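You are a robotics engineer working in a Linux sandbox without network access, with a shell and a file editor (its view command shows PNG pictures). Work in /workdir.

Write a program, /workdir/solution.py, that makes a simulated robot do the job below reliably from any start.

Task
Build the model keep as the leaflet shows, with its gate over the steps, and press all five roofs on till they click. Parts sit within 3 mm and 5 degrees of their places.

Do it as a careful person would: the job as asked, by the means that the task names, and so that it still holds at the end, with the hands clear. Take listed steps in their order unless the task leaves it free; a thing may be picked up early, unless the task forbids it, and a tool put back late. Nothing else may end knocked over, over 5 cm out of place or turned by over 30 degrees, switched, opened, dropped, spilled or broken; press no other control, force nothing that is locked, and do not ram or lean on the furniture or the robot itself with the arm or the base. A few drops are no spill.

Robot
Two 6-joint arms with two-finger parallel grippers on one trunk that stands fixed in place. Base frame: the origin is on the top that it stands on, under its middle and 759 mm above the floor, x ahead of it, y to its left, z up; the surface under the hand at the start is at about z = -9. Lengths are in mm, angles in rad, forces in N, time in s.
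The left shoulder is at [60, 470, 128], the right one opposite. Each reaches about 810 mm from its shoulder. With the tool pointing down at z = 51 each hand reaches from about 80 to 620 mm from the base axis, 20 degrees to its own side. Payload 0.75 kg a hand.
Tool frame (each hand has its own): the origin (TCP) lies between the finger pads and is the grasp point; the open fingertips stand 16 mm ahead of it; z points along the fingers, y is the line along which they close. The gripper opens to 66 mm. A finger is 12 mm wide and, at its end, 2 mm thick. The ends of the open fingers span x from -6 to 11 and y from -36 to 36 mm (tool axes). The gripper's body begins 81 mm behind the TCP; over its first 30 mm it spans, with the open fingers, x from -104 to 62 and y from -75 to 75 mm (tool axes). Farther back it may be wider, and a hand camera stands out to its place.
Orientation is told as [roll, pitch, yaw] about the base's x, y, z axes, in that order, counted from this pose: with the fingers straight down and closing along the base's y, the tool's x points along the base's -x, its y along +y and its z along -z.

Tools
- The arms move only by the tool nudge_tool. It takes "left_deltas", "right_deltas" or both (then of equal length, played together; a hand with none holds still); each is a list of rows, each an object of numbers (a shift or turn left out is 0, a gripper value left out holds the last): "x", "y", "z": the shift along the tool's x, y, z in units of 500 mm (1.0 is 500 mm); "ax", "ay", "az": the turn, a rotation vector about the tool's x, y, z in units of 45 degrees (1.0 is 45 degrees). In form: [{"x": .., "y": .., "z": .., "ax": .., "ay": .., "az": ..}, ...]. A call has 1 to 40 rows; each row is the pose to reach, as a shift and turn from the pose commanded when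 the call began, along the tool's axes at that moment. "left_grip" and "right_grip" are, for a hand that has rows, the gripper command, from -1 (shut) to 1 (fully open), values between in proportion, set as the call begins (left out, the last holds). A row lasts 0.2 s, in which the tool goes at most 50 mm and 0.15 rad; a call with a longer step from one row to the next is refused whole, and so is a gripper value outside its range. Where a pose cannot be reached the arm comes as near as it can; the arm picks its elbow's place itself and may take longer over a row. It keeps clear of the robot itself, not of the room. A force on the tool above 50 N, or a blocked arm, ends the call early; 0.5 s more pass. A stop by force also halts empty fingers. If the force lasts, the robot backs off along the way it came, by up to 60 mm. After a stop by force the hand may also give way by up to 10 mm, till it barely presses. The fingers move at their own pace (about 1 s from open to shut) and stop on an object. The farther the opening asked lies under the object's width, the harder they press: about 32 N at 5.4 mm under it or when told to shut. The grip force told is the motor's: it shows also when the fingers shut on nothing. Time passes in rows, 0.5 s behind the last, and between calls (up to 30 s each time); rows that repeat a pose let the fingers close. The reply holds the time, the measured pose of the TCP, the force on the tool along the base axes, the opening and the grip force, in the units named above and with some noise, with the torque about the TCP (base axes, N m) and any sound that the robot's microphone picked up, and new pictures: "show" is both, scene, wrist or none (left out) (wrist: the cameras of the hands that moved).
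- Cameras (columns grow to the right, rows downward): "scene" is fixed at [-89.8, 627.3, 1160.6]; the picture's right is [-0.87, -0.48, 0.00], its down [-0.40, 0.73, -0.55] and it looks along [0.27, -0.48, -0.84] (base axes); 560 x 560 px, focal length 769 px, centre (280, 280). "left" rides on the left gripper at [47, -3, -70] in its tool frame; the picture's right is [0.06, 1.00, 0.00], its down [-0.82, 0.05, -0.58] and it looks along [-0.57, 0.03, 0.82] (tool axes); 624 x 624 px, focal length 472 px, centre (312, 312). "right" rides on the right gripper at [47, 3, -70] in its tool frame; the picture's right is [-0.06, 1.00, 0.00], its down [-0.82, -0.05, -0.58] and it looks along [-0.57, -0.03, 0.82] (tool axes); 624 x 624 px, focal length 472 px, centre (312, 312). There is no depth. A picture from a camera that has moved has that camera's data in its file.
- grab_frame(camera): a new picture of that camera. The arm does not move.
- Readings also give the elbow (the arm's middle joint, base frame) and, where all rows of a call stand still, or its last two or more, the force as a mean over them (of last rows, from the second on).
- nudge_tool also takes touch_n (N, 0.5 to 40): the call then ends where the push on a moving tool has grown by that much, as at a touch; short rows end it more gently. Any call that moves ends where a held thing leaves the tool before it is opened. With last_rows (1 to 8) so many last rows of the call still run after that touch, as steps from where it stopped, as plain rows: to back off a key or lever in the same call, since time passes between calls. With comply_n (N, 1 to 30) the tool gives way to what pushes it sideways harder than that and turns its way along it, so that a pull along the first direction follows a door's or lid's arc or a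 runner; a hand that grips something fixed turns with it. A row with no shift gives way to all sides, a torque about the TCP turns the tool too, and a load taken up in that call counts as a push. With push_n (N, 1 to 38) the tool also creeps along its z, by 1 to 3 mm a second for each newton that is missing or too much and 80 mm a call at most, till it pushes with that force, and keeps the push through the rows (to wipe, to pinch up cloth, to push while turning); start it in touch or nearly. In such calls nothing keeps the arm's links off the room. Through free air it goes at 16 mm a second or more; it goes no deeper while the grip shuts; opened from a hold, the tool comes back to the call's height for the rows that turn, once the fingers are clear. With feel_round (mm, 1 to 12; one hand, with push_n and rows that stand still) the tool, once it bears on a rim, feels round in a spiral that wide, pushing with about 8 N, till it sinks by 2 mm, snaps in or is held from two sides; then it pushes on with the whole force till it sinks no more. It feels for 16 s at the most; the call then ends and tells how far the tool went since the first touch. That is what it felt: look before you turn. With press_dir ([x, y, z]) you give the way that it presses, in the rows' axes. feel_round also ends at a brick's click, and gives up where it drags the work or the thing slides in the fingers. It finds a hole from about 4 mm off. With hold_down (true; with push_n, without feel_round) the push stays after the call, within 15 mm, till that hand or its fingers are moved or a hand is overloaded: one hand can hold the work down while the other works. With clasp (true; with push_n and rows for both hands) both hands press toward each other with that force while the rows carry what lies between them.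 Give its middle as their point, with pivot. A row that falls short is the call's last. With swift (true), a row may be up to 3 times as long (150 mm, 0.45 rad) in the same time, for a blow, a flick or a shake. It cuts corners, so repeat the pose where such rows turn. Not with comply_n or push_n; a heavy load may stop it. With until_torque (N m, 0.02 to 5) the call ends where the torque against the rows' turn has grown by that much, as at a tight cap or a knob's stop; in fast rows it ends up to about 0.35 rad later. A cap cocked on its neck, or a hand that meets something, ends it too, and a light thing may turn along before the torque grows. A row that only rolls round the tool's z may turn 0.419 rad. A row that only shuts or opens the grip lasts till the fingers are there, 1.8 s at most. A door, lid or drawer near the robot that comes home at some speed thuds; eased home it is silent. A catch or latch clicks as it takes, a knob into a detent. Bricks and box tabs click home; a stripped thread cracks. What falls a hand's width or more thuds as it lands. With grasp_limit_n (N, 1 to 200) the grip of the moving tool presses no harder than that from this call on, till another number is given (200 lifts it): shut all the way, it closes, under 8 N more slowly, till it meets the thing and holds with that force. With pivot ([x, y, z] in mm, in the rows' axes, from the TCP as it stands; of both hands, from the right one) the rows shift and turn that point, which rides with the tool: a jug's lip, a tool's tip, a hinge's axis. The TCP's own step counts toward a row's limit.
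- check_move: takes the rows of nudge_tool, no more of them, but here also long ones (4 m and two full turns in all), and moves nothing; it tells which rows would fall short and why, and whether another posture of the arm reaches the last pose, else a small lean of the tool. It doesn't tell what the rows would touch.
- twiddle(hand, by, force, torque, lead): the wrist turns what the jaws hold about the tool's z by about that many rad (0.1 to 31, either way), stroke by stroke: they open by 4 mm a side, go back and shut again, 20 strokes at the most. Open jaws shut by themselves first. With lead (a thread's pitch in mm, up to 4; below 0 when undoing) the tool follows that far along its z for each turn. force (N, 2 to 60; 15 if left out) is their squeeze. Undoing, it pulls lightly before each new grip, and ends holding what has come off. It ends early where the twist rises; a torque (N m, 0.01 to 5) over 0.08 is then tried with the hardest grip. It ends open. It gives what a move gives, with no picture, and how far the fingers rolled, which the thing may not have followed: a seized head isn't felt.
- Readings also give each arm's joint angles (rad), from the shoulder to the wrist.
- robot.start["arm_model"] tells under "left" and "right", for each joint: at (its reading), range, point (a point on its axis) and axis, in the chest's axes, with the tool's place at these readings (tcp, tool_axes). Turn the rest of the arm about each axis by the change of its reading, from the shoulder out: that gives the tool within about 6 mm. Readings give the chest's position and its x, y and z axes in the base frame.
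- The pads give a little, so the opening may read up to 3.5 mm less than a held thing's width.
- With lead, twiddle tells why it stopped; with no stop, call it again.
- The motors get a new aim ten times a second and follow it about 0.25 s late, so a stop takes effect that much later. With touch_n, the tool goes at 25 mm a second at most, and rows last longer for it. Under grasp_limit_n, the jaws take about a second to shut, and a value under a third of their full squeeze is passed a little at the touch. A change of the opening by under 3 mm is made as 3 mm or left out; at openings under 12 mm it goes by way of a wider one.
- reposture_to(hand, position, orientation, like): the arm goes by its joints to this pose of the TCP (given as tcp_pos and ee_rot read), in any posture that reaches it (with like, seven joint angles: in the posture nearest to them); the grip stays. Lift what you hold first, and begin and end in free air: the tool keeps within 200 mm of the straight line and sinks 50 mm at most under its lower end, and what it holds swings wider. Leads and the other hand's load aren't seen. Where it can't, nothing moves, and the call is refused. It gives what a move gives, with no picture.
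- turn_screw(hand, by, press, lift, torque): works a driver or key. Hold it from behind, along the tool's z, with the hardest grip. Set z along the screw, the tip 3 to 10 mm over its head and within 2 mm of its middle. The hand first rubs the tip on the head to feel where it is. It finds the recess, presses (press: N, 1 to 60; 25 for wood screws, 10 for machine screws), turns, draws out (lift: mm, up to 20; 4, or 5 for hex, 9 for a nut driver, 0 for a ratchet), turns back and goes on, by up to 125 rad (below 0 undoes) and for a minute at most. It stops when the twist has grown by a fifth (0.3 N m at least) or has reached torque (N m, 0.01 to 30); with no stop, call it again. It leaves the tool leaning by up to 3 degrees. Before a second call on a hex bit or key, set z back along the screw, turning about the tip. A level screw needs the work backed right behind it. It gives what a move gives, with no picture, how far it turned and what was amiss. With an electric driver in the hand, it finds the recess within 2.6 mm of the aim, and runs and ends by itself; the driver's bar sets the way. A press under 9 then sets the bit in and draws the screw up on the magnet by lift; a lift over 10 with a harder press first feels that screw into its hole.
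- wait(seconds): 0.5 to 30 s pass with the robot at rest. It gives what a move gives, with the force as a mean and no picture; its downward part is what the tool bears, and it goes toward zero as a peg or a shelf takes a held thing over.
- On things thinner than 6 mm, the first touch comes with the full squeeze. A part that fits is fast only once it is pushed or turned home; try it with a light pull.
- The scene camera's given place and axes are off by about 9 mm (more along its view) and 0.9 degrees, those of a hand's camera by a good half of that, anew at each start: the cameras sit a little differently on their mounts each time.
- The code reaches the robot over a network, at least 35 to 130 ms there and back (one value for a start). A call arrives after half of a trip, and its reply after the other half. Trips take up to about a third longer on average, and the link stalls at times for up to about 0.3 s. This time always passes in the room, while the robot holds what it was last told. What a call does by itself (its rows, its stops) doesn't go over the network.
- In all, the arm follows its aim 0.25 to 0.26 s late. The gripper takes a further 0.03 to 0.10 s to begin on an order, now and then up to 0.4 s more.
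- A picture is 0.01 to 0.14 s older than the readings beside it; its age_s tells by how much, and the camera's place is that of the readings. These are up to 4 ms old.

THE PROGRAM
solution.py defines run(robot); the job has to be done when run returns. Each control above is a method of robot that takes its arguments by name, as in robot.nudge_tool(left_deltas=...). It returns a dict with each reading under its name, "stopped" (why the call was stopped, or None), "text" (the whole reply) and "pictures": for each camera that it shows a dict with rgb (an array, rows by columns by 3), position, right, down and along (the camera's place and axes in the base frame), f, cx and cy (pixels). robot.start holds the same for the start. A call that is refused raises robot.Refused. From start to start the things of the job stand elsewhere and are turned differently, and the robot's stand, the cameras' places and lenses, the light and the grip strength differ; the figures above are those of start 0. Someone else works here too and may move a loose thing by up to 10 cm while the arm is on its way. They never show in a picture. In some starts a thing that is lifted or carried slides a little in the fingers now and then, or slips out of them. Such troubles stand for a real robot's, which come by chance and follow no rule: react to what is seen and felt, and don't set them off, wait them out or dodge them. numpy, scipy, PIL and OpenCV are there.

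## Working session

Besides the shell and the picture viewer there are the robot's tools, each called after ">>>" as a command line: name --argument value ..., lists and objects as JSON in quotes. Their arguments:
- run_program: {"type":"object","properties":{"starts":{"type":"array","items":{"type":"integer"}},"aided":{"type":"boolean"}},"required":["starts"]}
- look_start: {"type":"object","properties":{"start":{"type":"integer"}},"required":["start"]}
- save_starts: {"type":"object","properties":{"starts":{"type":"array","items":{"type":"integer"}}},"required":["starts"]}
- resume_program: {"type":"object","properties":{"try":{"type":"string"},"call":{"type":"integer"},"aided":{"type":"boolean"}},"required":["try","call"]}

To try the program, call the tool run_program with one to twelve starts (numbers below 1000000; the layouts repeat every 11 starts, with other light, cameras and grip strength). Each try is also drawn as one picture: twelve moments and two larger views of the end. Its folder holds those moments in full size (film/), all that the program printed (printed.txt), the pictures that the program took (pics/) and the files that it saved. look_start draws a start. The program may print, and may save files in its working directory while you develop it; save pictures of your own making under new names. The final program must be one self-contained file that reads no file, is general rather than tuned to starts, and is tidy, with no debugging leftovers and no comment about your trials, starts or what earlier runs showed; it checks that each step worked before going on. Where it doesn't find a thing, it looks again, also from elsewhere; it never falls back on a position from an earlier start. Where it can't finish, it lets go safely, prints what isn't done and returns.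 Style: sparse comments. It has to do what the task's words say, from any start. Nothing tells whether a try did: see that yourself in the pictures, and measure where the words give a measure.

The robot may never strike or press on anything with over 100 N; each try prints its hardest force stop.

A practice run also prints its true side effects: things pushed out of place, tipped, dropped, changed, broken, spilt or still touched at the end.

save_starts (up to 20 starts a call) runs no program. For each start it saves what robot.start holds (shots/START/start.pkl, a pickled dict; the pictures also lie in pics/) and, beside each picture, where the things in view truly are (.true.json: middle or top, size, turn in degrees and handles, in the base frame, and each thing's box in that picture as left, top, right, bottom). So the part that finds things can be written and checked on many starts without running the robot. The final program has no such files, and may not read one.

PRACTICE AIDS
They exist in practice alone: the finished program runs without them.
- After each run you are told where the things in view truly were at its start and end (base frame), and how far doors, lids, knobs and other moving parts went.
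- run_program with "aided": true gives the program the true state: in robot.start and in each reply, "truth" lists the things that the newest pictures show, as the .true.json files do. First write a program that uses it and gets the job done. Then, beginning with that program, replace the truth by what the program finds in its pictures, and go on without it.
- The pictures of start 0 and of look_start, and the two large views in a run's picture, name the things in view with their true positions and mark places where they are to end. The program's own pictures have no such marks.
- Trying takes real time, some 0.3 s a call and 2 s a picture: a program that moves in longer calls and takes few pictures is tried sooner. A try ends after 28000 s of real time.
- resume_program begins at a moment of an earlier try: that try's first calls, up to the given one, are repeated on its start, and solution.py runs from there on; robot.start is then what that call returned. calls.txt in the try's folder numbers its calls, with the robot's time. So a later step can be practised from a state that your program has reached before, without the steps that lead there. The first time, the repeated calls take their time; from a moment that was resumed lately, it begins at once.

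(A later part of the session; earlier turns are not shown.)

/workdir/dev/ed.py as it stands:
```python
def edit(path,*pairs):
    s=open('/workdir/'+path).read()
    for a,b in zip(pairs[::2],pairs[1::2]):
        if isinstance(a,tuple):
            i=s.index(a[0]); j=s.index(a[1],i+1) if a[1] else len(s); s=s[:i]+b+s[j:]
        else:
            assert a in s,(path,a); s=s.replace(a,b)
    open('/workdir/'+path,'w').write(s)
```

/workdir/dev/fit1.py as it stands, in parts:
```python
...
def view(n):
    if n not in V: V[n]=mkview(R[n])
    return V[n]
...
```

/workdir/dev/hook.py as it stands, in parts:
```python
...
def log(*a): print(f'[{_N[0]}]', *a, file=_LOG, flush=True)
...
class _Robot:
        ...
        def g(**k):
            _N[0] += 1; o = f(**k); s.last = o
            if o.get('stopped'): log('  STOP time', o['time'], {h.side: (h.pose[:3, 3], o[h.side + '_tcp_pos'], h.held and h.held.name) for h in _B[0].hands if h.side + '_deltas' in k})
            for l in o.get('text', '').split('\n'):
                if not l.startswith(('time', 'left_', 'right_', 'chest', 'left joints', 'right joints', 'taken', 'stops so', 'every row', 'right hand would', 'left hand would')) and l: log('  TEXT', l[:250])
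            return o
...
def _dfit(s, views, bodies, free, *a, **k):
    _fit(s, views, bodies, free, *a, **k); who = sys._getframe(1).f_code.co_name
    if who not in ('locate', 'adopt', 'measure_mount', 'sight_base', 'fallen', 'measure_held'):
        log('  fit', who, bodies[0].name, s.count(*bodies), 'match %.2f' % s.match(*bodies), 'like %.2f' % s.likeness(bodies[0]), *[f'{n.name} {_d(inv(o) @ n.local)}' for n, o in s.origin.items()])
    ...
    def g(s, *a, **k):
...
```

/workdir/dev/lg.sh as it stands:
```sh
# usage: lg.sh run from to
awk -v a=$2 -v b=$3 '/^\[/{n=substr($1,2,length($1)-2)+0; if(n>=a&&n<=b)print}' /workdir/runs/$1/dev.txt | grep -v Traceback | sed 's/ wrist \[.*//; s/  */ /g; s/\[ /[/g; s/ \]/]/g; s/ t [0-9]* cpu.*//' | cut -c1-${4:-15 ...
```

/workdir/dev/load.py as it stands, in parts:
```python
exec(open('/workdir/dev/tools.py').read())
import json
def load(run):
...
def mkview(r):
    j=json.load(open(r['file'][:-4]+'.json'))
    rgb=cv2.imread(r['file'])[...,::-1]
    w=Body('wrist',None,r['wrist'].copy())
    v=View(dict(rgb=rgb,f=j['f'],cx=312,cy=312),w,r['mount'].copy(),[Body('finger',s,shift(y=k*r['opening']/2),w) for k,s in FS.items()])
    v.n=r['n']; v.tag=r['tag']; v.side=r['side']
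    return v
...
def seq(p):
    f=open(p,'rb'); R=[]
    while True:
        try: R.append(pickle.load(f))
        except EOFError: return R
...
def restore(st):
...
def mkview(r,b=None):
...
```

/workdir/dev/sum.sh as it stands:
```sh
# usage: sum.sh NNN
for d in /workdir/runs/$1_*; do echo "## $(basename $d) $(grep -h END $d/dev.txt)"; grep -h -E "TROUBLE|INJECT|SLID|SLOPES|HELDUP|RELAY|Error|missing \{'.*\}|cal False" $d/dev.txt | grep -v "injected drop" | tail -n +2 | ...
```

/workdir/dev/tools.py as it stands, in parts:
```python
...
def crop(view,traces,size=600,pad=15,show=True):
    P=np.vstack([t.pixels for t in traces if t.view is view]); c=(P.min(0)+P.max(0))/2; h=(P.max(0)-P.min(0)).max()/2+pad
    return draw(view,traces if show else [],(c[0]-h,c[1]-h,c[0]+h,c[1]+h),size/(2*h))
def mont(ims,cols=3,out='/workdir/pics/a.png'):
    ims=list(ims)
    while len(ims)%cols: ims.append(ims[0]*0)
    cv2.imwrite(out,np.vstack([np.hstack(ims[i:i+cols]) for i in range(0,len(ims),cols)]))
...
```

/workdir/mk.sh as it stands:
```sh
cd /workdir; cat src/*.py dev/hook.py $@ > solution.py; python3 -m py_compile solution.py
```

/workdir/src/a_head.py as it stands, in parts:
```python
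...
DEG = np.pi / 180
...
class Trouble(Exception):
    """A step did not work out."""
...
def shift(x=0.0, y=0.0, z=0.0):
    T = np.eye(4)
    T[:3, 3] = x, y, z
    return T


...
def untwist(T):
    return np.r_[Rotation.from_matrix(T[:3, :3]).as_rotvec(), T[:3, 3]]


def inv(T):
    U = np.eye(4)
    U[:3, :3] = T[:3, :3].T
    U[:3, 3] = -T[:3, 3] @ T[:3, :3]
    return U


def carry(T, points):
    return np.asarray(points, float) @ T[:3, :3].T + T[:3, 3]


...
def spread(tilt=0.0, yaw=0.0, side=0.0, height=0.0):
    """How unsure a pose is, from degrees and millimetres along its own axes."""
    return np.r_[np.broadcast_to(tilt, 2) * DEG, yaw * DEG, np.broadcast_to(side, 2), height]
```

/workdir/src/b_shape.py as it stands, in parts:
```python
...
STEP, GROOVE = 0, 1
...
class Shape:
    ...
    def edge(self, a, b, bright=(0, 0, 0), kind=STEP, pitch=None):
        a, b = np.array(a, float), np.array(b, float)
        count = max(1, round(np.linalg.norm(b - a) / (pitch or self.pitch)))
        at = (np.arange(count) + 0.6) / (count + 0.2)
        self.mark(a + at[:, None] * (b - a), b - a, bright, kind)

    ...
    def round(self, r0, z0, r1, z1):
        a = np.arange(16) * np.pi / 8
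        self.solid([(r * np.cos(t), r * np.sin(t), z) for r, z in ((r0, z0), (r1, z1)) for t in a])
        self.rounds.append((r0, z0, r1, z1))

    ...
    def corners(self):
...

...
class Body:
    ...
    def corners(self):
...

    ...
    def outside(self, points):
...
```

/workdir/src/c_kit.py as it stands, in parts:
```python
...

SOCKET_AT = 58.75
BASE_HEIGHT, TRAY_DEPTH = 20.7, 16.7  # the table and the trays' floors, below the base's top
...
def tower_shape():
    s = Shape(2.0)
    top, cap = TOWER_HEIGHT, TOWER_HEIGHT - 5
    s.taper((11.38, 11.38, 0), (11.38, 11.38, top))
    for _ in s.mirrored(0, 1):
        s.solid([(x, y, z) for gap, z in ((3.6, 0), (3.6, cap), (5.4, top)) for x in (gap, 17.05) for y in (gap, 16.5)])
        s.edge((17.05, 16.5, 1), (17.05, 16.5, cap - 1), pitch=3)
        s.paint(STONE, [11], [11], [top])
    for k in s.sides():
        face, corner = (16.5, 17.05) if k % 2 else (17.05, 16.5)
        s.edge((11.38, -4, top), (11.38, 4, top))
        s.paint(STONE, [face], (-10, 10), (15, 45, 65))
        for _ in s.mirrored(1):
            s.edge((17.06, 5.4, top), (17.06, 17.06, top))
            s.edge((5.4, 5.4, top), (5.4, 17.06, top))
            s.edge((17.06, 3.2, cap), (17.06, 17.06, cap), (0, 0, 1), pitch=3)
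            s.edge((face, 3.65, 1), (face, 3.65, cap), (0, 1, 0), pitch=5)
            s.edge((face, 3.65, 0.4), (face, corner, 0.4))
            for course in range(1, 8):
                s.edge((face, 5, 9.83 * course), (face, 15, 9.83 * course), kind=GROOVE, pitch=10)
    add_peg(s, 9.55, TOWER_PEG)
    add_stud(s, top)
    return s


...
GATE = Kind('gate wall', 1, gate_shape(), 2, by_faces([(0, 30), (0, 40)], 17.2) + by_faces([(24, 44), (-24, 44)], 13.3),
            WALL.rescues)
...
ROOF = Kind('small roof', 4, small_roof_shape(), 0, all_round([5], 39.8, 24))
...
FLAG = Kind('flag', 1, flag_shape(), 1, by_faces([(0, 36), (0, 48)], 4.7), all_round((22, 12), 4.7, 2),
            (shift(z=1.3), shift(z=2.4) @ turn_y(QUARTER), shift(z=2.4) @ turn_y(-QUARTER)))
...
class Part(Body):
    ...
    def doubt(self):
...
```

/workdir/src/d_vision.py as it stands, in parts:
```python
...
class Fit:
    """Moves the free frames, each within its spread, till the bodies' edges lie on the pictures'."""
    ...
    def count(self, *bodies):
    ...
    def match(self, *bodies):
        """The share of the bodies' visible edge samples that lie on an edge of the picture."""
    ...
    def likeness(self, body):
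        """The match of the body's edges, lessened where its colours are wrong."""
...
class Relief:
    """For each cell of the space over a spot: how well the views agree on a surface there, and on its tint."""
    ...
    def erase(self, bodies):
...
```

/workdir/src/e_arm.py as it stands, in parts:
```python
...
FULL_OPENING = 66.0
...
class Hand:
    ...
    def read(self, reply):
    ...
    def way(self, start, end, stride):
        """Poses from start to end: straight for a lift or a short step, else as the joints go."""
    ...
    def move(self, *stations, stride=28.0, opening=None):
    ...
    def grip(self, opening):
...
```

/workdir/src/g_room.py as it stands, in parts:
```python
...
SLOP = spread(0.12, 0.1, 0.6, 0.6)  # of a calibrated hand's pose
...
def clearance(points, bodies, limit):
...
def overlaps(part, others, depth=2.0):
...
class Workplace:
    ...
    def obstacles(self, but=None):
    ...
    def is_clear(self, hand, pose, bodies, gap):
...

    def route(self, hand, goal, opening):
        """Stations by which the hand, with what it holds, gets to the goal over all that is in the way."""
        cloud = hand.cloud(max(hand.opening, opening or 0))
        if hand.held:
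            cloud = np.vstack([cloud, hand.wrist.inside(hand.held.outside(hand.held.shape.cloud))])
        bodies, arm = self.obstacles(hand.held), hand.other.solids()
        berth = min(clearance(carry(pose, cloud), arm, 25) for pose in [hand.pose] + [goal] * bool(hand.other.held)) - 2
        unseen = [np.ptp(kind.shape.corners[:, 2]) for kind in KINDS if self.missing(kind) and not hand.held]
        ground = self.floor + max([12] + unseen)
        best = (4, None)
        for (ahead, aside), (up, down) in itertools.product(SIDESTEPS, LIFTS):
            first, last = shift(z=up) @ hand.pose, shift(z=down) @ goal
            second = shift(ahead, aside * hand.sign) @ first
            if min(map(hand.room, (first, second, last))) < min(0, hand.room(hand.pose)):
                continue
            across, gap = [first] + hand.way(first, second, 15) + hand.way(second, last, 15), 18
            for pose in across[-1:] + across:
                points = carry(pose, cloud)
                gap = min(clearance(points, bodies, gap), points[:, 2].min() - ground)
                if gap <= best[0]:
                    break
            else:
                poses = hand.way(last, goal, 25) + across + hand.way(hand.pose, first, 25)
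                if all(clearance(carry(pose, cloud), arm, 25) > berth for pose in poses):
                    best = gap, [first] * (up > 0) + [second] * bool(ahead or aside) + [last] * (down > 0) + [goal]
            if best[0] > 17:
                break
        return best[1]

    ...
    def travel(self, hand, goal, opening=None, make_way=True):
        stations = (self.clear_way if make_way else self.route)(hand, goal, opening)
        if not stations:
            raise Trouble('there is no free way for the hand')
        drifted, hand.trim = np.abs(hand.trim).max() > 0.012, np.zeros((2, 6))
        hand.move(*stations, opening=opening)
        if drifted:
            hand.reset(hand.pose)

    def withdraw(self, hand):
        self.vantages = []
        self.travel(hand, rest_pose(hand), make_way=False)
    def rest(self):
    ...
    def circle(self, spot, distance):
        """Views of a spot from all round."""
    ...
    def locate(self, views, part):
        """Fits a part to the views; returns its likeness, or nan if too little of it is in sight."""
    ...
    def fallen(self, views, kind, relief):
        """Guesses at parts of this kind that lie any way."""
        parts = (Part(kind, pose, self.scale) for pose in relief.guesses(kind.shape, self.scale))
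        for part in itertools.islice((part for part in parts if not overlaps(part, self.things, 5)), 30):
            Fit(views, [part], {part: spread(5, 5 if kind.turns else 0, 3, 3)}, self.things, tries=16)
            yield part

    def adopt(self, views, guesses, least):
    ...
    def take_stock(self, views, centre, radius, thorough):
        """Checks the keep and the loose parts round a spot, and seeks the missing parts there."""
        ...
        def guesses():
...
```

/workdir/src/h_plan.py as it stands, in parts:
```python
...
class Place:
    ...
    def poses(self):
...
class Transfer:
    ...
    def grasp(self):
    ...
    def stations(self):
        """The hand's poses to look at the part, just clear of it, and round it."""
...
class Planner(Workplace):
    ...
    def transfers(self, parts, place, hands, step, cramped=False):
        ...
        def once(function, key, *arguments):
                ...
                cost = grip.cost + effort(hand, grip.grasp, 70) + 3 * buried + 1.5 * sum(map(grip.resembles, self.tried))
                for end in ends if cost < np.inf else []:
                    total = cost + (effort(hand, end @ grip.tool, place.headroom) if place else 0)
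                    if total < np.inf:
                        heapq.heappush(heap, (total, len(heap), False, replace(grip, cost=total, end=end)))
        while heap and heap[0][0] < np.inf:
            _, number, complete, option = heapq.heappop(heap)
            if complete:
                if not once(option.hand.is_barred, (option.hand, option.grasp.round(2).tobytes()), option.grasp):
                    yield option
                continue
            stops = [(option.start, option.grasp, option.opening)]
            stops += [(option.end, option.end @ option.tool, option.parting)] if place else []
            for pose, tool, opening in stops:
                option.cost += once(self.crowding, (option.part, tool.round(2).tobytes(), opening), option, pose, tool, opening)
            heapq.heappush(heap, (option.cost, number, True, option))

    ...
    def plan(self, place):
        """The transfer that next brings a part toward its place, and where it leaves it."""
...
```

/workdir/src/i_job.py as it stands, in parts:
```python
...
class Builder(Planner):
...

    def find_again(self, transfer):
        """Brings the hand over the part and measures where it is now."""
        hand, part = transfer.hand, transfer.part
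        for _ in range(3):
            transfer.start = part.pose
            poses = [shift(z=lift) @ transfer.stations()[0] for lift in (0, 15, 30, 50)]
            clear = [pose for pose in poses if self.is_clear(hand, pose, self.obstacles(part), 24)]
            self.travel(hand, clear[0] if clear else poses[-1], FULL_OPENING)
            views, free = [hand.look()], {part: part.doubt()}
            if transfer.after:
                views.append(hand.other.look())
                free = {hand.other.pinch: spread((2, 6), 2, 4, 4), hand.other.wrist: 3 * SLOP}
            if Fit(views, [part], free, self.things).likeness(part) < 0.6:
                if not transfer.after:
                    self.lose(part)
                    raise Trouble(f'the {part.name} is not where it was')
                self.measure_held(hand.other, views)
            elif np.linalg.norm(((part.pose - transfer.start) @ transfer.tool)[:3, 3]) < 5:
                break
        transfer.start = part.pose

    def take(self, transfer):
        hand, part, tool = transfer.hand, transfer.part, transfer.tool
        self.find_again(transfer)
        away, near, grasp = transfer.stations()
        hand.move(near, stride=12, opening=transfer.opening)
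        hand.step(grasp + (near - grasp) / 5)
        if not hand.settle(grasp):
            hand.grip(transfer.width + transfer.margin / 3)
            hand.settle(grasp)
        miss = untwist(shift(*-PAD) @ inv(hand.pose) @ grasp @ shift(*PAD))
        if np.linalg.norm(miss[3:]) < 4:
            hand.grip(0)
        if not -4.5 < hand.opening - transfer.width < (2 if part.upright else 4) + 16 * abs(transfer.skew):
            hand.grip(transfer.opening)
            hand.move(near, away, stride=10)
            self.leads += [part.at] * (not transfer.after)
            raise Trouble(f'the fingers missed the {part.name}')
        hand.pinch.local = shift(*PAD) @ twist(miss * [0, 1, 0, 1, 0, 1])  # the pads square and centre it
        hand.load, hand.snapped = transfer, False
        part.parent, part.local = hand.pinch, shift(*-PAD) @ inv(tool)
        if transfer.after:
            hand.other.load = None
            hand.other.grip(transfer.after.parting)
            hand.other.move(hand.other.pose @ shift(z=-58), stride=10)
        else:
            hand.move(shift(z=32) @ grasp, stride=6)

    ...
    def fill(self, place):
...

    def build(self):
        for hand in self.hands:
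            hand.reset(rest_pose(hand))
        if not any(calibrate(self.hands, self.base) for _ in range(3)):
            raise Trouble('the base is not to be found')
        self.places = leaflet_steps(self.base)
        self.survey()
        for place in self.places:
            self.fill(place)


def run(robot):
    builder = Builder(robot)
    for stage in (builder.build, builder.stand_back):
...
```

```bash
cd /workdir && cat > /tmp/e2.py <<'EOF'
import sys; sys.path.insert(0,'/workdir/dev')
from ed import edit
edit('src/g_room.py',
"""    def route(self, hand, goal, opening):
""", """    def passes(self, transfer, poses):
        \"\"\"Whether the hand, opened for the transfer, touches nothing but its part at these poses.\"\"\"
        cloud, bodies = transfer.hand.cloud(transfer.opening), self.obstacles(transfer.part)
        return all(clearance(carry(pose, cloud), bodies, 2) > 1 for pose in poses)

    def route(self, hand, goal, opening):
""",
"""        hand.move(*stations, opening=opening)
        if drifted:
""", """        hand.move(*stations, opening=opening)
        if np.linalg.norm(hand.force) > 22 and np.linalg.norm((hand.pose - goal)[:3, 3]) > 12:
            hand.astray = True
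            raise Trouble('the hand was held up')
        if drifted:
""")
edit('src/h_plan.py',
"""                if not once(option.hand.is_barred, (option.hand, option.grasp.round(2).tobytes()), option.grasp):
                    yield option
""", """                if option.part in self.loose and not self.passes(option, option.stations()[1:2]):
                    continue
                if not once(option.hand.is_barred, (option.hand, option.grasp.round(2).tobytes()), option.grasp):
                    yield option
""")
edit('src/i_job.py',
("            poses = [shift(z=lift) @ transfer.stations()[0]", "            views, free = "), """            self.travel(hand, self.lookout(transfer), FULL_OPENING)
""",
"""    def find_again(self, transfer):
""", """    def lookout(self, transfer):
        for lift in (0, 15, 30, 50, 75, 100, 130, 160):
            pose = shift(z=lift) @ transfer.stations()[0]
            if self.is_clear(transfer.hand, pose, self.obstacles(transfer.part), 24 if lift < 50 else 10):
                return pose
        raise Trouble(f'there is no room over the {transfer.part.name}')

    def find_again(self, transfer):
""",
"""        hand.move(near, stride=12, opening=transfer.opening)
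""", """        hand.grip(transfer.opening)
        if self.passes(transfer, hand.way(hand.pose, near, 8)):
            hand.move(near, stride=12)
        else:
            self.travel(hand, near)
""",
"""    def build(self):
""", """    def review(self):
        \"\"\"Looks the keep over from all round, and strikes off what has come out of its place.\"\"\"
        self.rest()
        views = self.circle(self.base.at, 330)
        free = {self.base: spread(0, 0.7, 1.5), **{view.wrist: SLOP for view in views}}
        fit = Fit(views, [self.base] + self.built, free)
        for place in self.places:
            if fit.count(place.part) > 200 and fit.match(place.part) < 0.45:
                place.part = None

    def build(self):
""",
"""            self.fill(place)


""", """            self.fill(place)
        self.review()


""")
edit('dev/hook.py', """    if who not in ('locate',""", """    if who == 'review': log('REVIEW', *['%d/%d' % (99 * s.match(p), s.count(p)) for p in bodies])
    if who not in ('locate',""")
EOF
python3 /tmp/e2.py; cat > /tmp/u3.py <<'EOF'
exec(open('/workdir/dev/load.py').read())
import collections,time
for run,ns in (('020_start4',(737,749)),('020_start4',(807,819)),('020_start2',(1141,1200)),('020_start1',(717,768))):
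    R=[r for r in load('/workdir/runs/'+run) if ns[0]<r['n']<=ns[1] and 'seek' in r['tag']]
    for i in range(0,len(R)-5,6):
        b=restore(R[i]['state']); vs=[mkview(r) for r in R[i:i+6]]
        f=Fit(vs,[b.base]+b.built,{b.base:spread(0,2,6),**{v.wrist:SLOP for v in vs}})
        print(run,R[i]['n'],' '.join('%2d'%(99*f.match(p)) if f.count(p)>200 else '--' for p in b.built))
for run in sys.argv[1:]:
    out=[]
    for n,name,st in seq(f'/workdir/runs/{run}/states.pkl'):
        b=restore(st); pl=[p for p in b.places if p.name==name]
        if not pl: continue
        try: t,g=b.plan(pl[0])
        except Trouble as e: out.append('FAIL'); continue
        t=t.after or t; away,near,_=t.stations(); L=b.lookout(t)
        out.append('%.1f/%d%s'%(t.cost,round((L-away)[2,3]),'' if b.passes(t,t.hand.way(L,near,8)) else '!'))
    print(run,*out,flush=True)
EOF
timeout 570 python3 /tmp/u3.py 018_start22 018_start26 020_start4 020_start2
```

```text
020_start4 739 72 75 75 -- 77 90 -- -- 64 87 82 76 83 81 -- 86 81 80 94
020_start4 809 74 27 72 -- 36 87 -- -- 60 26 78 52 61 74 76 69 25 85 92
020_start2 1143 84 89 70 -- 95 -- -- -- 64 70 -- -- 85 77 -- -- 88 90 --
020_start2 1156 90 86 -- -- -- -- -- -- -- -- -- -- -- -- -- -- -- -- --
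020_start2 1169 84 -- 82 -- -- 88 -- -- -- -- 80 -- -- -- -- -- -- -- --
020_start2 1182 84 82 -- -- 95 -- -- -- 60 81 76 -- -- 84 -- -- 88 -- --
020_start1 719 78 83 74 -- 88 -- -- -- 62 82 82 -- 80 73 -- 88 86 86 94
020_start1 732 -- 86 -- -- -- -- -- -- -- -- -- -- -- -- -- -- -- -- --
020_start1 745 73 78 -- -- 91 -- -- 74 65 87 -- -- 85 81 -- -- 87 85 --
020_start1 758 82 86 -- -- 83 -- -- -- -- 81 -- -- -- -- -- -- -- -- --
018_start22 1.6/0 0.6/0 0.4/0 0.1/0 0.3/30 1.9/0 0.3/0 0.4/0 0.1/0 2.4/15 1.4/0 0.7/0 1.5/0 0.0/0 0.4/0 0.4/0 0.6/50 0.6/0 2.2/50 0.0/30 0.4/0
018_start26 1.0/0 0.6/0 0.2/0 0.0/0 0.2/30 0.8/0 0.4/0 0.4/0 1.1/0 0.9/0 1.1/30 1.3/0 0.4/0 0.4/0 0.3/0 1.0/0 0.4/0 1.1/30 0.1/0 0.8/0
020_start4 1.0/0 0.5/0 0.1/0 0.0/0 0.2/30 0.2/30 1.0/0 0.4/0 0.4/0 0.5/0 0.9/0 1.0/0 1.1/0 0.9/0 0.4/0 0.2/0 0.3/0 1.2/0 0.7/0 0.9/0 0.1/0 0.8/0 2.9/130! 3.2/130 0.6/0
020_start2 1.6/0 0.7/0 0.4/0 0.4/0 0.0/0 0.2/30 2.5/0 0.5/0 0.8/0 0.9/0 0.6/0 0.2/0 2.4/0 1.4/0 1.8/0 0.7/0 0.8/0 0.4/0 0.3/0 0.5/0 1.4/0 1.3/0 0.4/0 0.9/15 0.3/30 1.0/0 2.3/0 0.5/0
```

```bash
cd /workdir && grep -h -E "SCAN|found [a-z]" runs/020_start2/dev.txt | sed 's/  */ /g' | awk -F'[][]' '$2>307 && $2<660' | cut -c1-70 | sed 's/ SCAN//; s/ -4.[0-9]\] 125//' | tr '\n' ' '; echo; grep -h -E "SCAN|found [a-z]" runs/020_start4/dev.txt | sed 's/  */ /g' | awk -F'[][]' '$2>800' | cut -c1-70 | sed 's/ SCAN//; s/ 2.6\] 125//' | tr '\n' ' '
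```

```text
[330] [329.3 44.3 -5.1] 125 [343] [355.6 317.5 -5.1] 125 [356] [190. 44.3 -5.1] 125 [369] [ 329.3 -125.7 -5.1] 125 [381] [329.3 214.3 -5.1] 125 [395] [499.3 44.3 -5.1] 125 [407] [ 190. -125.7 -5.1] 125 [420] [190. 214.3 -5.1] 125 [433] [ 499.3 -125.7 -5.1] 125 [446] [499.3 214.3 -5.1] 125 [459] [ 329.3 -295.7 -5.1] 125 [472] [329.3 384.3 -5.1] 125 [485] [ 190. -295.7 -5.1] 125 [498] [190. 384.3 -5.1] 125 [511] [ 499.3 -295.7 -5.1] 125 [524] [499.3 384.3 -5.1] 125 [537] [329.3 480. -5.1] 125 [550] [190. 480. -5.1] 125 [563] [499.3 480. -5.1] 125 [576] [ 329.3 -465.7 -5.1] 125 [589] [ 190. -465.7 -5.1] 125 [602] [ 499.3 -465.7 -5.1] 125 [618] [370.1 214.7 -5.1] 125 [631] [540. 214.7 -5.1] 125 [644] [200.1 214.7 -5.1] 125 [657] [370.1 44.7 -5.1] 125 [657] found gate wall [365.0, 104.0, 18.0] 169 t90 L0.80; 
[819] [313.1 -15.7 [832] [ 204.8 -178.1 [845] [190. -15.7 [858] [ 313.1 -185.7 [870] [313.1 154.3 [884] [483.1 -15.7 [896] [190. 154.3 [909] [540. -15.7 [922] [ 483.1 -185.7 [935] [483.1 154.3 [948] [ 540. -185.7 [961] [540. 154.3 [974] [ 313.1 -355.7 [987] [313.1 324.3 [1000] [ 190. -355.7 [1013] [190. 324.3 [1026] [ 483.1 -355.7 [1039] [483.1 324.3 [1052] [ 540. -355.7 [1065] [540. 324.3 [1078] [ 313.1 -480. [1091] [ 190. -480. [1104] [ 483.1 -480. [1117] [313.1 480. [1130] [190. 480. [1143] [ 540. -480. [1156] [483.1 480. [1156] found flag [549.0, 513.0, 1.0] 66 t90 L0.92; 
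```

```bash
cd /workdir && cat > /tmp/u4.py <<'EOF'
exec(open('/workdir/dev/load.py').read())
run='/workdir/runs/020_start2'; A=load(run)
st=[s for s in seq(run+'/states.pkl') if s[0]==657][0][2]; g=[p for p in restore(st).loose if p.kind is GATE][0]
print(g.pose)
ims=[]
for n in (330,381,657):
    R=[r for r in A if n-12<r['n']<=n]; b=restore(R[0]['state']); vs=[mkview(r) for r in R]
    p=Part(GATE,g.pose,b.scale); f=Fit(vs,[p],{p:p.doubt()},b.things); print(n,len(vs),f.count(p),f.match(p),f.likeness(p), overlaps(p,b.things), p.corners[:,2].min()-b.table)
    if n==330:
        ims=[crop(v,[t for t in f.traces if t.view is v],300,40,k==0) for k,v in enumerate(vs[::2])]
        c=np.array([329.3,44.3,b.table-2]); rel=Relief(vs,c,125,140); rel.erase(b.things)
        G=rel.guesses(GATE.shape,b.scale); mid=lambda T:carry(T,[0,0,28])
        print(len(G),[(k,int(np.linalg.norm(mid(T)-mid(g.pose))),round(T[:3,2]@g.pose[:3,2],2),int(overlaps(Part(GATE,T,b.scale),b.things,5))) for k,T in enumerate(G) if np.linalg.norm(mid(T)-mid(g.pose))<25])
mont(ims)
EOF
timeout 570 python3 /tmp/u4.py
```

```text
[[  0.01  -0.1    0.99 364.65]
 [  0.09  -0.99  -0.1  103.82]
 [  1.     0.1   -0.    17.61]
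 [  0.     0.     0.     1.  ]]
330 6 968 0.7042579 0.7042579054832458 False 15.5007400544219
206 [(0, 5, np.float64(0.94), 0), (1, 4, np.float64(-0.94), 0), (2, 15, np.float64(0.9), 0), (3, 6, np.float64(-0.9), 0), (4, 11, np.float64(0.99), 0), (5, 2, np.float64(-0.99), 0)]
381 6 851 0.6611406 0.6611406207084656 False 15.090540398368573
657 6 1059 0.75742036 0.7574203610420227 False 15.56043622550157
```

View /workdir/pics/a.png

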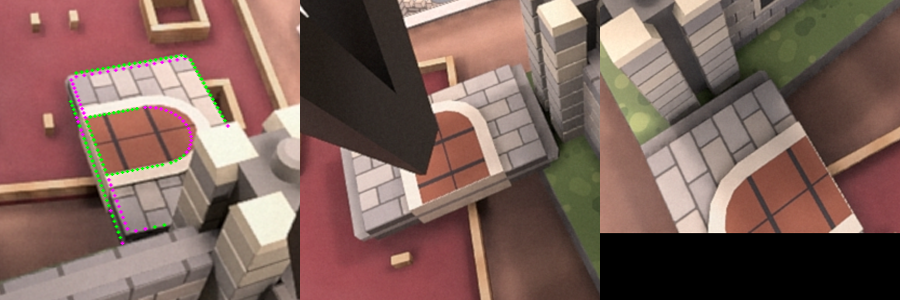

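```bash
cd /workdir && cat > /tmp/u5.py <<'EOF'
exec(open('/workdir/dev/load.py').read())
run='/workdir/runs/020_start2'; A=load(run)
st=[s for s in seq(run+'/states.pkl') if s[0]==657][0][2]; g=[p for p in restore(st).loose if p.kind is GATE][0]
R=[r for r in A if 318<r['n']<=330]; b=restore(R[0]['state']); vs=[mkview(r) for r in R]
c=np.array([329.3,44.3,b.table-2]); rel=Relief(vs,c,125,140); rel.erase(b.things)
best=(0,)
for k,p in enumerate(itertools.islice(b.fallen(vs,GATE,rel),8)):
    o=[]
    for i in range(4):
        L=b.locate(vs,p); o.append('%.2f'%L)
    print(k,*o,untwist(inv(g.pose)@p.pose)/[DEG,DEG,DEG,1,1,1],overlaps(p,b.things),clearance(p.outside(np.vstack([p.shape.cloud,p.shape.cores])),b.things,0))
    if L>best[0]: best=L,p
p=best[1]; f=Fit(vs,[p],{p:p.doubt()},b.things)
mont([crop(v,[t for t in f.traces if t.view is v],330,20) for k,v in enumerate(vs[::2])])
EOF
timeout 570 python3 /tmp/u5.py; sh dev/lg.sh 020_start2 307 330 150
```

```text
0 0.39 0.39 0.39 0.39 [  -7.7   -13.54 -177.44   -2.     -3.36   -5.91] False -1.2251669912291927
1 0.45 0.42 0.44 0.42 [   0.67 -178.72    0.13    0.13    0.14   60.12] False -0.08666841670656211
2 0.27 0.27 0.27 0.27 [-17.62  13.06   2.81  -5.25  -7.6   -9.91] False -1.2423964084478136
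3 0.23 0.23 0.23 0.23 [160.34   1.68 -16.74   7.63  10.14  49.38] True -2.0464006607288607
4 0.51 0.51 0.51 0.51 [-0.14  0.33  0.29 -0.48 -0.03 -9.35] False 0.0
5 0.42 0.42 0.42 0.42 [179.89   0.68  -1.96   0.12   0.15  60.16] False -0.07068751858731126
6 -0.03 -0.03 -0.03 -0.03 [-87.31 -56.39  96.46  43.94 130.94 -24.21] False -1.8532998325838719
7 -0.04 -0.04 -0.04 -0.04 [-56.49 -84.36  78.24  46.5  120.32 -35.33] False -1.1793541229988114
[307] INJECT gate wall [356.4 97.8 135.3]
[309] TROUBLE seat injected drop
[313] reset left [-0. -0. 0. 0.1 -0.2 -1.4]
[330] SCAN [329.3 44.3 -5.1] 125
[330] fit <genexpr> base 7649 match 0.66 like 0.83 base [0. 0. 0. 0. 0. 0.]
[330] fit <genexpr> base 7677 match 0.77 like 0.84 base [0. 0. 0.1 0.5 0.1 0.]
[330] found
[330] found
[330] missing {'gate wall': 1} clutter 3204 cpu 122
```

View /workdir/pics/a.png

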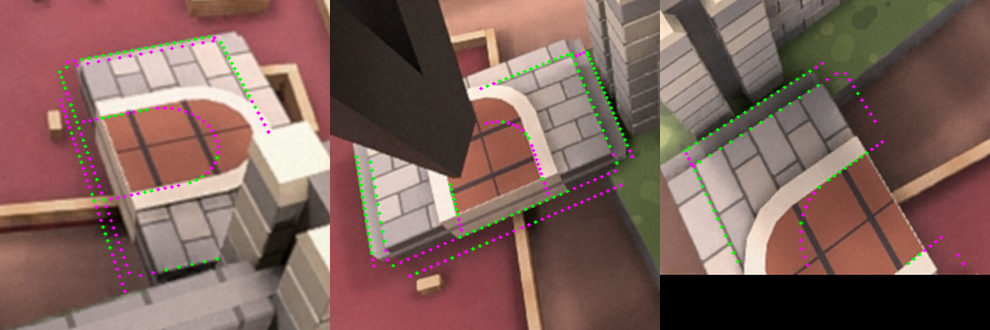

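```bash
cd /workdir && cat > /tmp/e3.py <<'EOF'
import sys; sys.path.insert(0,'/workdir/dev')
from ed import edit
edit('src/g_room.py',
"""            Fit(views, [part], {part: spread(5, 5 if kind.turns else 0, 3, 3)}, self.things, tries=16)
            yield part
""", """            fit = Fit(views, [part], {part: spread(5, 5 if kind.turns else 0, 3, 3)}, self.things, tries=16)
            if fit.likeness(part) > 0.45:  # it may be off by a course of masonry
                yield from (Part(kind, part.pose @ shift(z=k * COURSE * self.scale), self.scale) for k in (-1, 1))
            yield part
""")
edit('src/c_kit.py', "SOCKET_AT = 58.75", "SOCKET_AT, COURSE = 58.75, 9.83",
"""            for course in range(1, 8):
                s.edge((face, 5, 9.83 * course), (face, 15, 9.83 * course), kind=GROOVE, pitch=10)
""", """            for z in COURSE * np.arange(1, 8):
                s.edge((face, 5, z), (face, 15, z), kind=GROOVE, pitch=10)
""")
EOF
python3 /tmp/e3.py; cat > /tmp/u6.py <<'EOF'
exec(open('/workdir/dev/load.py').read())
run='/workdir/runs/020_start2'; A=load(run)
R=[r for r in A if 318<r['n']<=330]; b=restore(R[0]['state']); vs=[mkview(r) for r in R]
b.take_stock(vs,np.array([329.3,44.3,b.floor]),125,True); print([(p.at,b.locate(vs,p)) for p in b.loose if p.kind is GATE])
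EOF
python3 /tmp/u6.py; sh mk.sh dev/drop.py
```

```text
[]
```

>>> run_program --starts '[4,12,14,16,20,24]' --aided true

```text
start 4: the program ran to its end; ended at 1454 s after 824 calls; force stops 0; side effects: none; picture: runs/021_start4/film.png
truly, at the start (base frame, mm): keep base middle [262.0, -30.0, 9.0], turned -80.0 degrees; corner tower middle [436.0, 362.0, 59.0], turned -88.0 degrees; corner tower middle [438.0, 295.0, 59.0], turned -88.0 degrees; corner tower middle [441.0, 228.0, 59.0], turned -88.0 degrees; corner tower middle [443.0, 160.0, 59.0], turned -88.0 degrees; gate wall middle [322.0, 322.0, 32.0], turned -88.0 degrees; battlement middle [271.0, 320.0, 14.0], turned -88.0 degrees; window wall middle [327.0, 191.0, 32.0], turned -88.0 degrees; battlement middle [276.0, 189.0, 14.0], turned -88.0 degrees; window wall middle [373.0, 324.0, 32.0], turned -88.0 degrees; battlement middle [222.0, 318.0, 14.0], turned -88.0 degrees; window wall middle [378.0, 193.0, 32.0], turned -88.0 degrees; battlement middle [227.0, 188.0, 14.0], turned -88.0 degrees; plank deck middle [409.0, -261.0, 13.0], turned -88.0 degrees; beacon tower middle [460.0, -395.0, 42.0], turned -88.0 degrees; model flag middle [316.0, -416.0, 37.0], turned -88.0 degrees
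truly, at the end (base frame, mm): keep base middle [263.0, -30.0, 9.0], turned -80.0 degrees; corner tower middle [345.0, -80.0, 62.0], turned -81.0 degrees; corner tower middle [199.0, 23.0, 62.0], turned -170.0 degrees; corner tower middle [220.0, -102.0, 62.0], turned -80.0 degrees; gate wall middle [210.0, -39.0, 50.0], turned -80.0 degrees; battlement middle [334.0, -18.0, 97.0], turned -80.0 degrees; window wall middle [283.0, -91.0, 50.0], turned -170.0 degrees; battlement middle [210.0, -39.0, 97.0], turned -80.0 degrees; battlement middle [283.0, -91.0, 97.0], turned -170.0 degrees; battlement middle [261.0, 34.0, 97.0], turned 10.0 degrees; plank deck middle [272.0, -28.0, 89.0], turned -80.0 degrees; beacon tower middle [272.0, -28.0, 127.0], turned 9.0 degrees; model flag middle [275.0, -43.0, 210.0], turned -81.0 degrees; small roof middle [220.0, -102.0, 129.0], turned -63.0 degrees; small roof middle [199.0, 23.0, 129.0], turned -48.0 degrees; small roof middle [345.0, -80.0, 129.0], turned -63.0 degrees
Not done: flag
built 20

start 12: the program ran to its end; ended at 3743 s after 1338 calls; force stops 0; side effects: none; picture: runs/021_start12/film.png
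truly, at the start (base frame, mm): keep base middle [259.0, -54.0, 4.0], turned -88.0 degrees; corner tower middle [473.0, 330.0, 54.0], turned -93.0 degrees; corner tower middle [470.0, 262.0, 54.0], turned -93.0 degrees; corner tower middle [466.0, 194.0, 54.0], turned -93.0 degrees; corner tower middle [462.0, 126.0, 54.0], turned -93.0 degrees; gate wall middle [355.0, 300.0, 27.0], turned -93.0 degrees; battlement middle [304.0, 303.0, 9.0], turned -93.0 degrees; window wall middle [348.0, 169.0, 27.0], turned -93.0 degrees; battlement middle [296.0, 172.0, 9.0], turned -93.0 degrees; window wall middle [406.0, 297.0, 27.0], turned -93.0 degrees; battlement middle [254.0, 306.0, 9.0], turned -93.0 degrees; window wall middle [399.0, 166.0, 27.0], turned -93.0 degrees; battlement middle [247.0, 174.0, 9.0], turned -93.0 degrees; plank deck middle [388.0, -289.0, 8.0], turned -93.0 degrees; beacon tower middle [427.0, -428.0, 38.0], turned -93.0 degrees; model flag middle [280.0, -435.0, 32.0], turned -93.0 degrees
truly, at the end (base frame, mm): keep base middle [258.0, -55.0, 4.0], turned -88.0 degrees; corner tower middle [333.0, -116.0, 57.0], turned -88.0 degrees; corner tower middle [201.0, 7.0, 57.0], turned -88.0 degrees; corner tower middle [205.0, -120.0, 57.0], turned -88.0 degrees; corner tower middle [328.0, 12.0, 57.0], turned -178.0 degrees; gate wall middle [203.0, -57.0, 45.0], turned -88.0 degrees; battlement middle [203.0, -56.0, 92.0], turned -88.0 degrees; window wall middle [269.0, -118.0, 45.0], turned -178.0 degrees; battlement middle [331.0, -52.0, 92.0], turned -88.0 degrees; window wall middle [264.0, 10.0, 45.0], turned 2.0 degrees; battlement middle [265.0, 10.0, 92.0], turned 2.0 degrees; battlement middle [269.0, -118.0, 92.0], turned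 -178.0 degrees; plank deck middle [266.0, -53.0, 85.0], turned -88.0 degrees; beacon tower middle [267.0, -53.0, 123.0], turned 2.0 degrees; model flag middle [341.0, -210.0, 6.0], turned -43.0 degrees; small roof middle [328.0, 12.0, 125.0], turned -75.0 degrees
Stopped: no flag can be brought there.
Not done: flag
built 19

start 14: the program ran to its end; ended at 1591 s after 912 calls; force stops 0; side effects: none; picture: runs/021_start14/film.png
truly, at the start (base frame, mm): keep base middle [302.0, -9.0, 6.0], turned -60.0 degrees; corner tower middle [389.0, 394.0, 52.0], turned -81.0 degrees; corner tower middle [399.0, 333.0, 52.0], turned -81.0 degrees; corner tower middle [409.0, 272.0, 52.0], turned -81.0 degrees; corner tower middle [419.0, 211.0, 52.0], turned -81.0 degrees; gate wall middle [290.0, 345.0, 28.0], turned -81.0 degrees; battlement middle [244.0, 337.0, 11.0], turned -81.0 degrees; window wall middle [309.0, 226.0, 28.0], turned -81.0 degrees; battlement middle [263.0, 219.0, 11.0], turned -81.0 degrees; window wall middle [336.0, 352.0, 28.0], turned -81.0 degrees; battlement middle [200.0, 330.0, 11.0], turned -81.0 degrees; window wall middle [355.0, 234.0, 28.0], turned -81.0 degrees; battlement middle [219.0, 212.0, 11.0], turned -81.0 degrees; plank deck middle [395.0, -224.0, 10.0], turned -77.0 degrees; beacon tower middle [463.0, -336.0, 37.0], turned -77.0 degrees; model flag middle [337.0, -378.0, 32.0], turned -77.0 degrees
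truly, at the end (base frame, mm): keep base middle [302.0, -9.0, 6.0], turned -60.0 degrees; corner tower middle [230.0, 18.0, 55.0], turned -151.0 degrees; corner tower middle [332.0, 74.0, 55.0], turned -61.0 degrees; corner tower middle [288.0, -83.0, 55.0], turned -60.0 degrees; corner tower middle [389.0, -27.0, 55.0], turned -60.0 degrees; gate wall middle [259.0, -34.0, 43.0], turned -60.0 degrees; battlement middle [259.0, -33.0, 86.0], turned -60.0 degrees; battlement middle [360.0, 24.0, 86.0], turned -61.0 degrees; window wall middle [360.0, 24.0, 43.0], turned -61.0 degrees; battlement middle [281.0, 46.0, 86.0], turned -151.0 degrees; window wall middle [281.0, 46.0, 43.0], turned -151.0 degrees; battlement middle [338.0, -55.0, 86.0], turned -151.0 degrees; plank deck middle [310.0, -5.0, 80.0], turned -60.0 degrees; beacon tower middle [309.0, -5.0, 114.0], turned -150.0 degrees; model flag middle [317.0, -17.0, 190.0], turned -60.0 degrees; small roof middle [288.0, -83.0, 116.0], turned -138.0 degrees
Not done: flag
built 20

start 16: the program ran to its end; ended at 1668 s after 958 calls; force stops 0; side effects: none; picture: runs/021_start16/film.png
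truly, at the start (base frame, mm): keep base middle [240.0, -32.0, 3.0], turned -100.0 degrees; corner tower middle [435.0, 337.0, 52.0], turned -92.0 degrees; corner tower middle [433.0, 271.0, 52.0], turned -92.0 degrees; corner tower middle [431.0, 204.0, 52.0], turned -92.0 degrees; corner tower middle [430.0, 138.0, 52.0], turned -92.0 degrees; gate wall middle [320.0, 305.0, 26.0], turned -92.0 degrees; battlement middle [270.0, 306.0, 8.0], turned -92.0 degrees; window wall middle [317.0, 176.0, 26.0], turned -92.0 degrees; battlement middle [266.0, 177.0, 8.0], turned -92.0 degrees; window wall middle [370.0, 303.0, 26.0], turned -92.0 degrees; battlement middle [221.0, 307.0, 8.0], turned -92.0 degrees; window wall middle [367.0, 175.0, 26.0], turned -92.0 degrees; battlement middle [218.0, 179.0, 8.0], turned -92.0 degrees; plank deck middle [368.0, -283.0, 7.0], turned -91.0 degrees; beacon tower middle [410.0, -418.0, 36.0], turned -91.0 degrees; small roof middle [211.0, -224.0, 16.0], turned -91.0 degrees
truly, at the end (base frame, mm): keep base middle [240.0, -32.0, 3.0], turned -100.0 degrees; corner tower middle [198.0, 38.0, 55.0], turned 80.0 degrees; corner tower middle [299.0, -106.0, 55.0], turned -100.0 degrees; corner tower middle [321.0, 17.0, 55.0], turned 170.0 degrees; corner tower middle [177.0, -85.0, 55.0], turned -100.0 degrees; gate wall middle [187.0, -24.0, 43.0], turned -100.0 degrees; battlement middle [259.0, 28.0, 90.0], turned -10.0 degrees; window wall middle [238.0, -96.0, 43.0], turned 171.0 degrees; battlement middle [238.0, -96.0, 90.0], turned 170.0 degrees; window wall middle [259.0, 28.0, 43.0], turned -10.0 degrees; battlement middle [187.0, -24.0, 90.0], turned -100.0 degrees; battlement middle [310.0, -45.0, 90.0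], turned -100.0 degrees; plank deck middle [248.0, -34.0, 83.0], turned -100.0 degrees; beacon tower middle [248.0, -34.0, 120.0], turned -10.0 degrees; model flag middle [246.0, -50.0, 202.0], turned -99.0 degrees; small roof middle [321.0, 17.0, 122.0], turned -102.0 degrees
Not done: flag
built 20

start 20: the program ran to its end; ended at 1527 s after 854 calls; force stops 0; side effects: none; picture: runs/021_start20/film.png
truly, at the start (base frame, mm): keep base middle [326.0, -7.0, 2.0], turned -81.0 degrees; corner tower middle [396.0, 374.0, 48.0], turned -86.0 degrees; corner tower middle [401.0, 313.0, 48.0], turned -86.0 degrees; corner tower middle [406.0, 252.0, 48.0], turned -86.0 degrees; corner tower middle [410.0, 190.0, 48.0], turned -86.0 degrees; gate wall middle [293.0, 334.0, 24.0], turned -86.0 degrees; battlement middle [247.0, 330.0, 7.0], turned -86.0 degrees; window wall middle [303.0, 215.0, 24.0], turned -86.0 degrees; battlement middle [256.0, 211.0, 7.0], turned -86.0 degrees; window wall middle [340.0, 337.0, 24.0], turned -86.0 degrees; battlement middle [202.0, 327.0, 7.0], turned -86.0 degrees; window wall middle [349.0, 218.0, 24.0], turned -86.0 degrees; battlement middle [211.0, 208.0, 7.0], turned -86.0 degrees; plank deck middle [420.0, -251.0, 6.0], turned -85.0 degrees; beacon tower middle [471.0, -371.0, 33.0], turned -85.0 degrees; model flag middle [340.0, -396.0, 28.0], turned -85.0 degrees
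truly, at the end (base frame, mm): keep base middle [326.0, -8.0, 2.0], turned -81.0 degrees; corner tower middle [383.0, 60.0, 51.0], turned -171.0 degrees; corner tower middle [287.0, -73.0, 51.0], turned -81.0 degrees; corner tower middle [268.0, 41.0, 51.0], turned -171.0 degrees; corner tower middle [401.0, -54.0, 51.0], turned -81.0 degrees; gate wall middle [278.0, -16.0, 40.0], turned -81.0 degrees; battlement middle [278.0, -16.0, 83.0], turned -80.0 degrees; window wall middle [344.0, -63.0, 40.0], turned -171.0 degrees; battlement middle [392.0, 2.0, 83.0], turned -81.0 degrees; window wall middle [326.0, 50.0, 40.0], turned 9.0 degrees; battlement middle [326.0, 50.0, 83.0], turned 9.0 degrees; battlement middle [344.0, -64.0, 83.0], turned -171.0 degrees; plank deck middle [335.0, -6.0, 76.0], turned -81.0 degrees; beacon tower middle [336.0, -6.0, 111.0], turned 9.0 degrees; model flag middle [338.0, -20.0, 186.0], turned -80.0 degrees; small roof middle [383.0, 60.0, 113.0], turned -167.0 degrees
Not done: flag
built 20

start 24: the program ran to its end; ended at 1076 s after 632 calls; force stops 0; side effects: none; picture: runs/021_start24/film.png
truly, at the start (base frame, mm): keep base middle [303.0, -37.0, 2.0], turned -91.0 degrees; corner tower middle [477.0, 324.0, 53.0], turned -103.0 degrees; corner tower middle [461.0, 256.0, 53.0], turned -103.0 degrees; corner tower middle [445.0, 189.0, 53.0], turned -103.0 degrees; corner tower middle [429.0, 121.0, 53.0], turned -103.0 degrees; gate wall middle [353.0, 316.0, 26.0], turned -103.0 degrees; window wall middle [322.0, 185.0, 26.0], turned -103.0 degrees; battlement middle [271.0, 197.0, 7.0], turned -103.0 degrees; window wall middle [404.0, 304.0, 26.0], turned -103.0 degrees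; battlement middle [253.0, 340.0, 7.0], turned -103.0 degrees; window wall middle [373.0, 173.0, 26.0], turned -103.0 degrees; battlement middle [222.0, 209.0, 7.0], turned -103.0 degrees; plank deck middle [380.0, -262.0, 6.0], turned -84.0 degrees; model flag middle [295.0, -427.0, 31.0], turned -84.0 degrees; small roof middle [209.0, -223.0, 15.0], turned -84.0 degrees; small roof middle [216.0, -294.0, 15.0], turned -84.0 degrees
truly, at the end (base frame, mm): keep base middle [303.0, -37.0, 2.0], turned -91.0 degrees; corner tower middle [376.0, -104.0, 56.0], turned -92.0 degrees; corner tower middle [249.0, 30.0, 56.0], turned 179.0 degrees; corner tower middle [379.0, 27.0, 56.0], turned -91.0 degrees; corner tower middle [246.0, -100.0, 56.0], turned -91.0 degrees; gate wall middle [247.0, -35.0, 44.0], turned -91.0 degrees; battlement middle [378.0, -39.0, 92.0], turned -91.0 degrees; battlement middle [248.0, -35.0, 92.0], turned -91.0 degrees; window wall middle [314.0, 28.0, 44.0], turned -1.0 degrees; battlement middle [314.0, 28.0, 92.0], turned -1.0 degrees; battlement middle [312.0, -102.0, 92.0], turned 179.0 degrees; plank deck middle [312.0, -37.0, 85.0], turned -91.0 degrees; beacon tower middle [312.0, -37.0, 124.0], turned -2.0 degrees; model flag middle [295.0, -427.0, 31.0], turned -84.0 degrees; small roof middle [379.0, 27.0, 126.0], turned -115.0 degrees; small roof middle [249.0, 30.0, 126.0], turned -56.0 degrees
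Stopped: no small roof can be brought there.
Not done: back right roof, big roof, flag
built 17
```

```bash
cd /workdir && sh dev/sum.sh 021 60 | sed 's/ SLID \([a-z ]*\)[^|]*/ SLID /g' | cut -c1-900; grep -h REVIEW runs/021*/dev.txt | sed 's#/[0-9]*##g'; cat > /tmp/u7.py <<'EOF'
exec(open('/workdir/dev/load.py').read())
ims=[]
for run,kind in (('021_start12',FLAG),('021_start24',ROOF)):
    run='/workdir/runs/'+run; A=load(run); n,name,st=seq(run+'/plans.pkl')[-1]; b=restore(st)
    p=[p for p in b.loose if p.kind is kind][0]; print(n,name,p.at,p.pose[:3,2],p.pose[:3,0],b.floor)
    vs=[mkview(r) for r in A[-6:]]; f=Fit(vs,[p],{p:p.doubt()},b.things)
    vs=sorted([v for v in vs if any(t.view is v for t in f.traces)],key=lambda v:-sum(len(t.points) for t in f.traces if t.view is v))[:3]
    ims+=[crop(v,[t for t in f.traces if t.view is v],300,60,k==0) for k,v in enumerate(vs)]
mont(ims)
EOF
python3 /tmp/u7.py
```

```text
## 021_start12 [1338] END built 19 t 4837 cpu 2020
[101] INJECT corner tower [430.2 102.5 149.9] | [188] SLID | [367] INJECT plank deck [388.8 -277.2 139.8] | [611] SLOPES | [644] INJECT small roof [230.7 -430.9 81.5] | [718] SLOPES | [738] INJECT flag [342.1 -146.5 199.5] | [761] missing {'flag': 1} x29 | [1124] plan no flag is to be found | [1140] missing {'flag': 1} x14 | [1322] plan no flag can be brought there x4
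## 021_start14 [912] END built 20 t 1845 cpu 248
[197] INJECT window wall [308.9 -13.2 86.1] | [263] lower a pose was out of reach | [265] compose a pose was out of reach | [268] compose a move was refused (it found no way there; not | [328] RELAY left | [410] INJECT plank deck [383. -162.1 118.7] | [596] INJECT beacon tower [456.3 -220.1 82.8] | [680] INJECT small roof [270. -323.8 80.4] | [785] SLOPES | [792] press stopped in row 2 (right hand): the held thing le | [797] SLOPES | [816] INJECT big roof [414.2 -278.4 63.9] | [863] SLOPES
## 021_start16 [958] END built 20 t 1979 cpu 318
[75] INJECT corner tower [432. 339.8 163.] | [137] SLID | [173] RELAY left | [332] INJECT gate wall [306.6 89.2 131.7] | [367] SLID | [466] INJECT battlement [298.5 230.9 63.7] | [548] INJECT beacon tower [423.3 -366.9 56.5] | [618] SLOPES | [670] INJECT small roof [238.4 -225.8 97.4] | [777] INJECT big roof [358.2 -370.1 51.9] | [823] SLOPES | [844] INJECT flag [302.2 -383. 56.1] | [867] RELAY right | [913] inspect the flag does not sit right
## 021_start20 [854] END built 20 t 1878 cpu 304
[101] INJECT corner tower [412. 168.3 48.1] | [124] missing {'corner tower': 1} | [328] INJECT gate wall [350.9 120.2 123.4] | [401] seat the plank deck does not go in | [455] INJECT battlement [294.4 167.2 73.9] | [564] INJECT beacon tower [484.4 -288.2 67.5] | [664] SLOPES x2 | [727] INJECT small roof [285.8 -401.3 68.] | [803] SLOPES
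## 021_start24 [632] END built 17 t 1372 cpu 195
[361] INJECT battlement [308. 151.3 97.5] | [432] RELAY left | [516] SLOPES | [593] INJECT small roof [286.4 -393.8 105.6] | [616] plan no small roof can be brought there x4
## 021_start4 [824] END built 20 t 1758 cpu 262
[198] INJECT window wall [266.5 -37.4 113.2] | [363] take the battlement is not where it was | [488] INJECT battlement [274.7 165.8 118.9] | [511] RELAY left | [540] SLID | [563] SLID | [657] SLOPES | [710] SLID | [720] SLOPES | [740] INJECT flag [333.7 -94.4 212.] | [763] RELAY right
[908] REVIEW 96 78 71 76 69 86 0 72 53 79 85 80 81 80 61 83 82 83 82 92 43
[954] REVIEW 89 75 73 73 73 70 73 8 48 69 83 73 77 81 63 88 85 86 87 91 41
[850] REVIEW 94 72 75 68 78 78 81 16 49 71 88 70 84 57 81 86 87 87 85 93 44
[820] REVIEW 87 76 73 79 76 87 70 93 58 73 85 82 76 80 83 87 86 85 86 94 40
1334 flag [444.41 365.2   -2.5 ] [-1.    0.06  0.02] [ 0.06  0.99 -0.14] -2.444937440500352
628 back right roof [ 249.79 -284.52   20.16] [-0.2  -0.79 -0.58] [-0.05 -0.58  0.81] -5.1935339148243855
```

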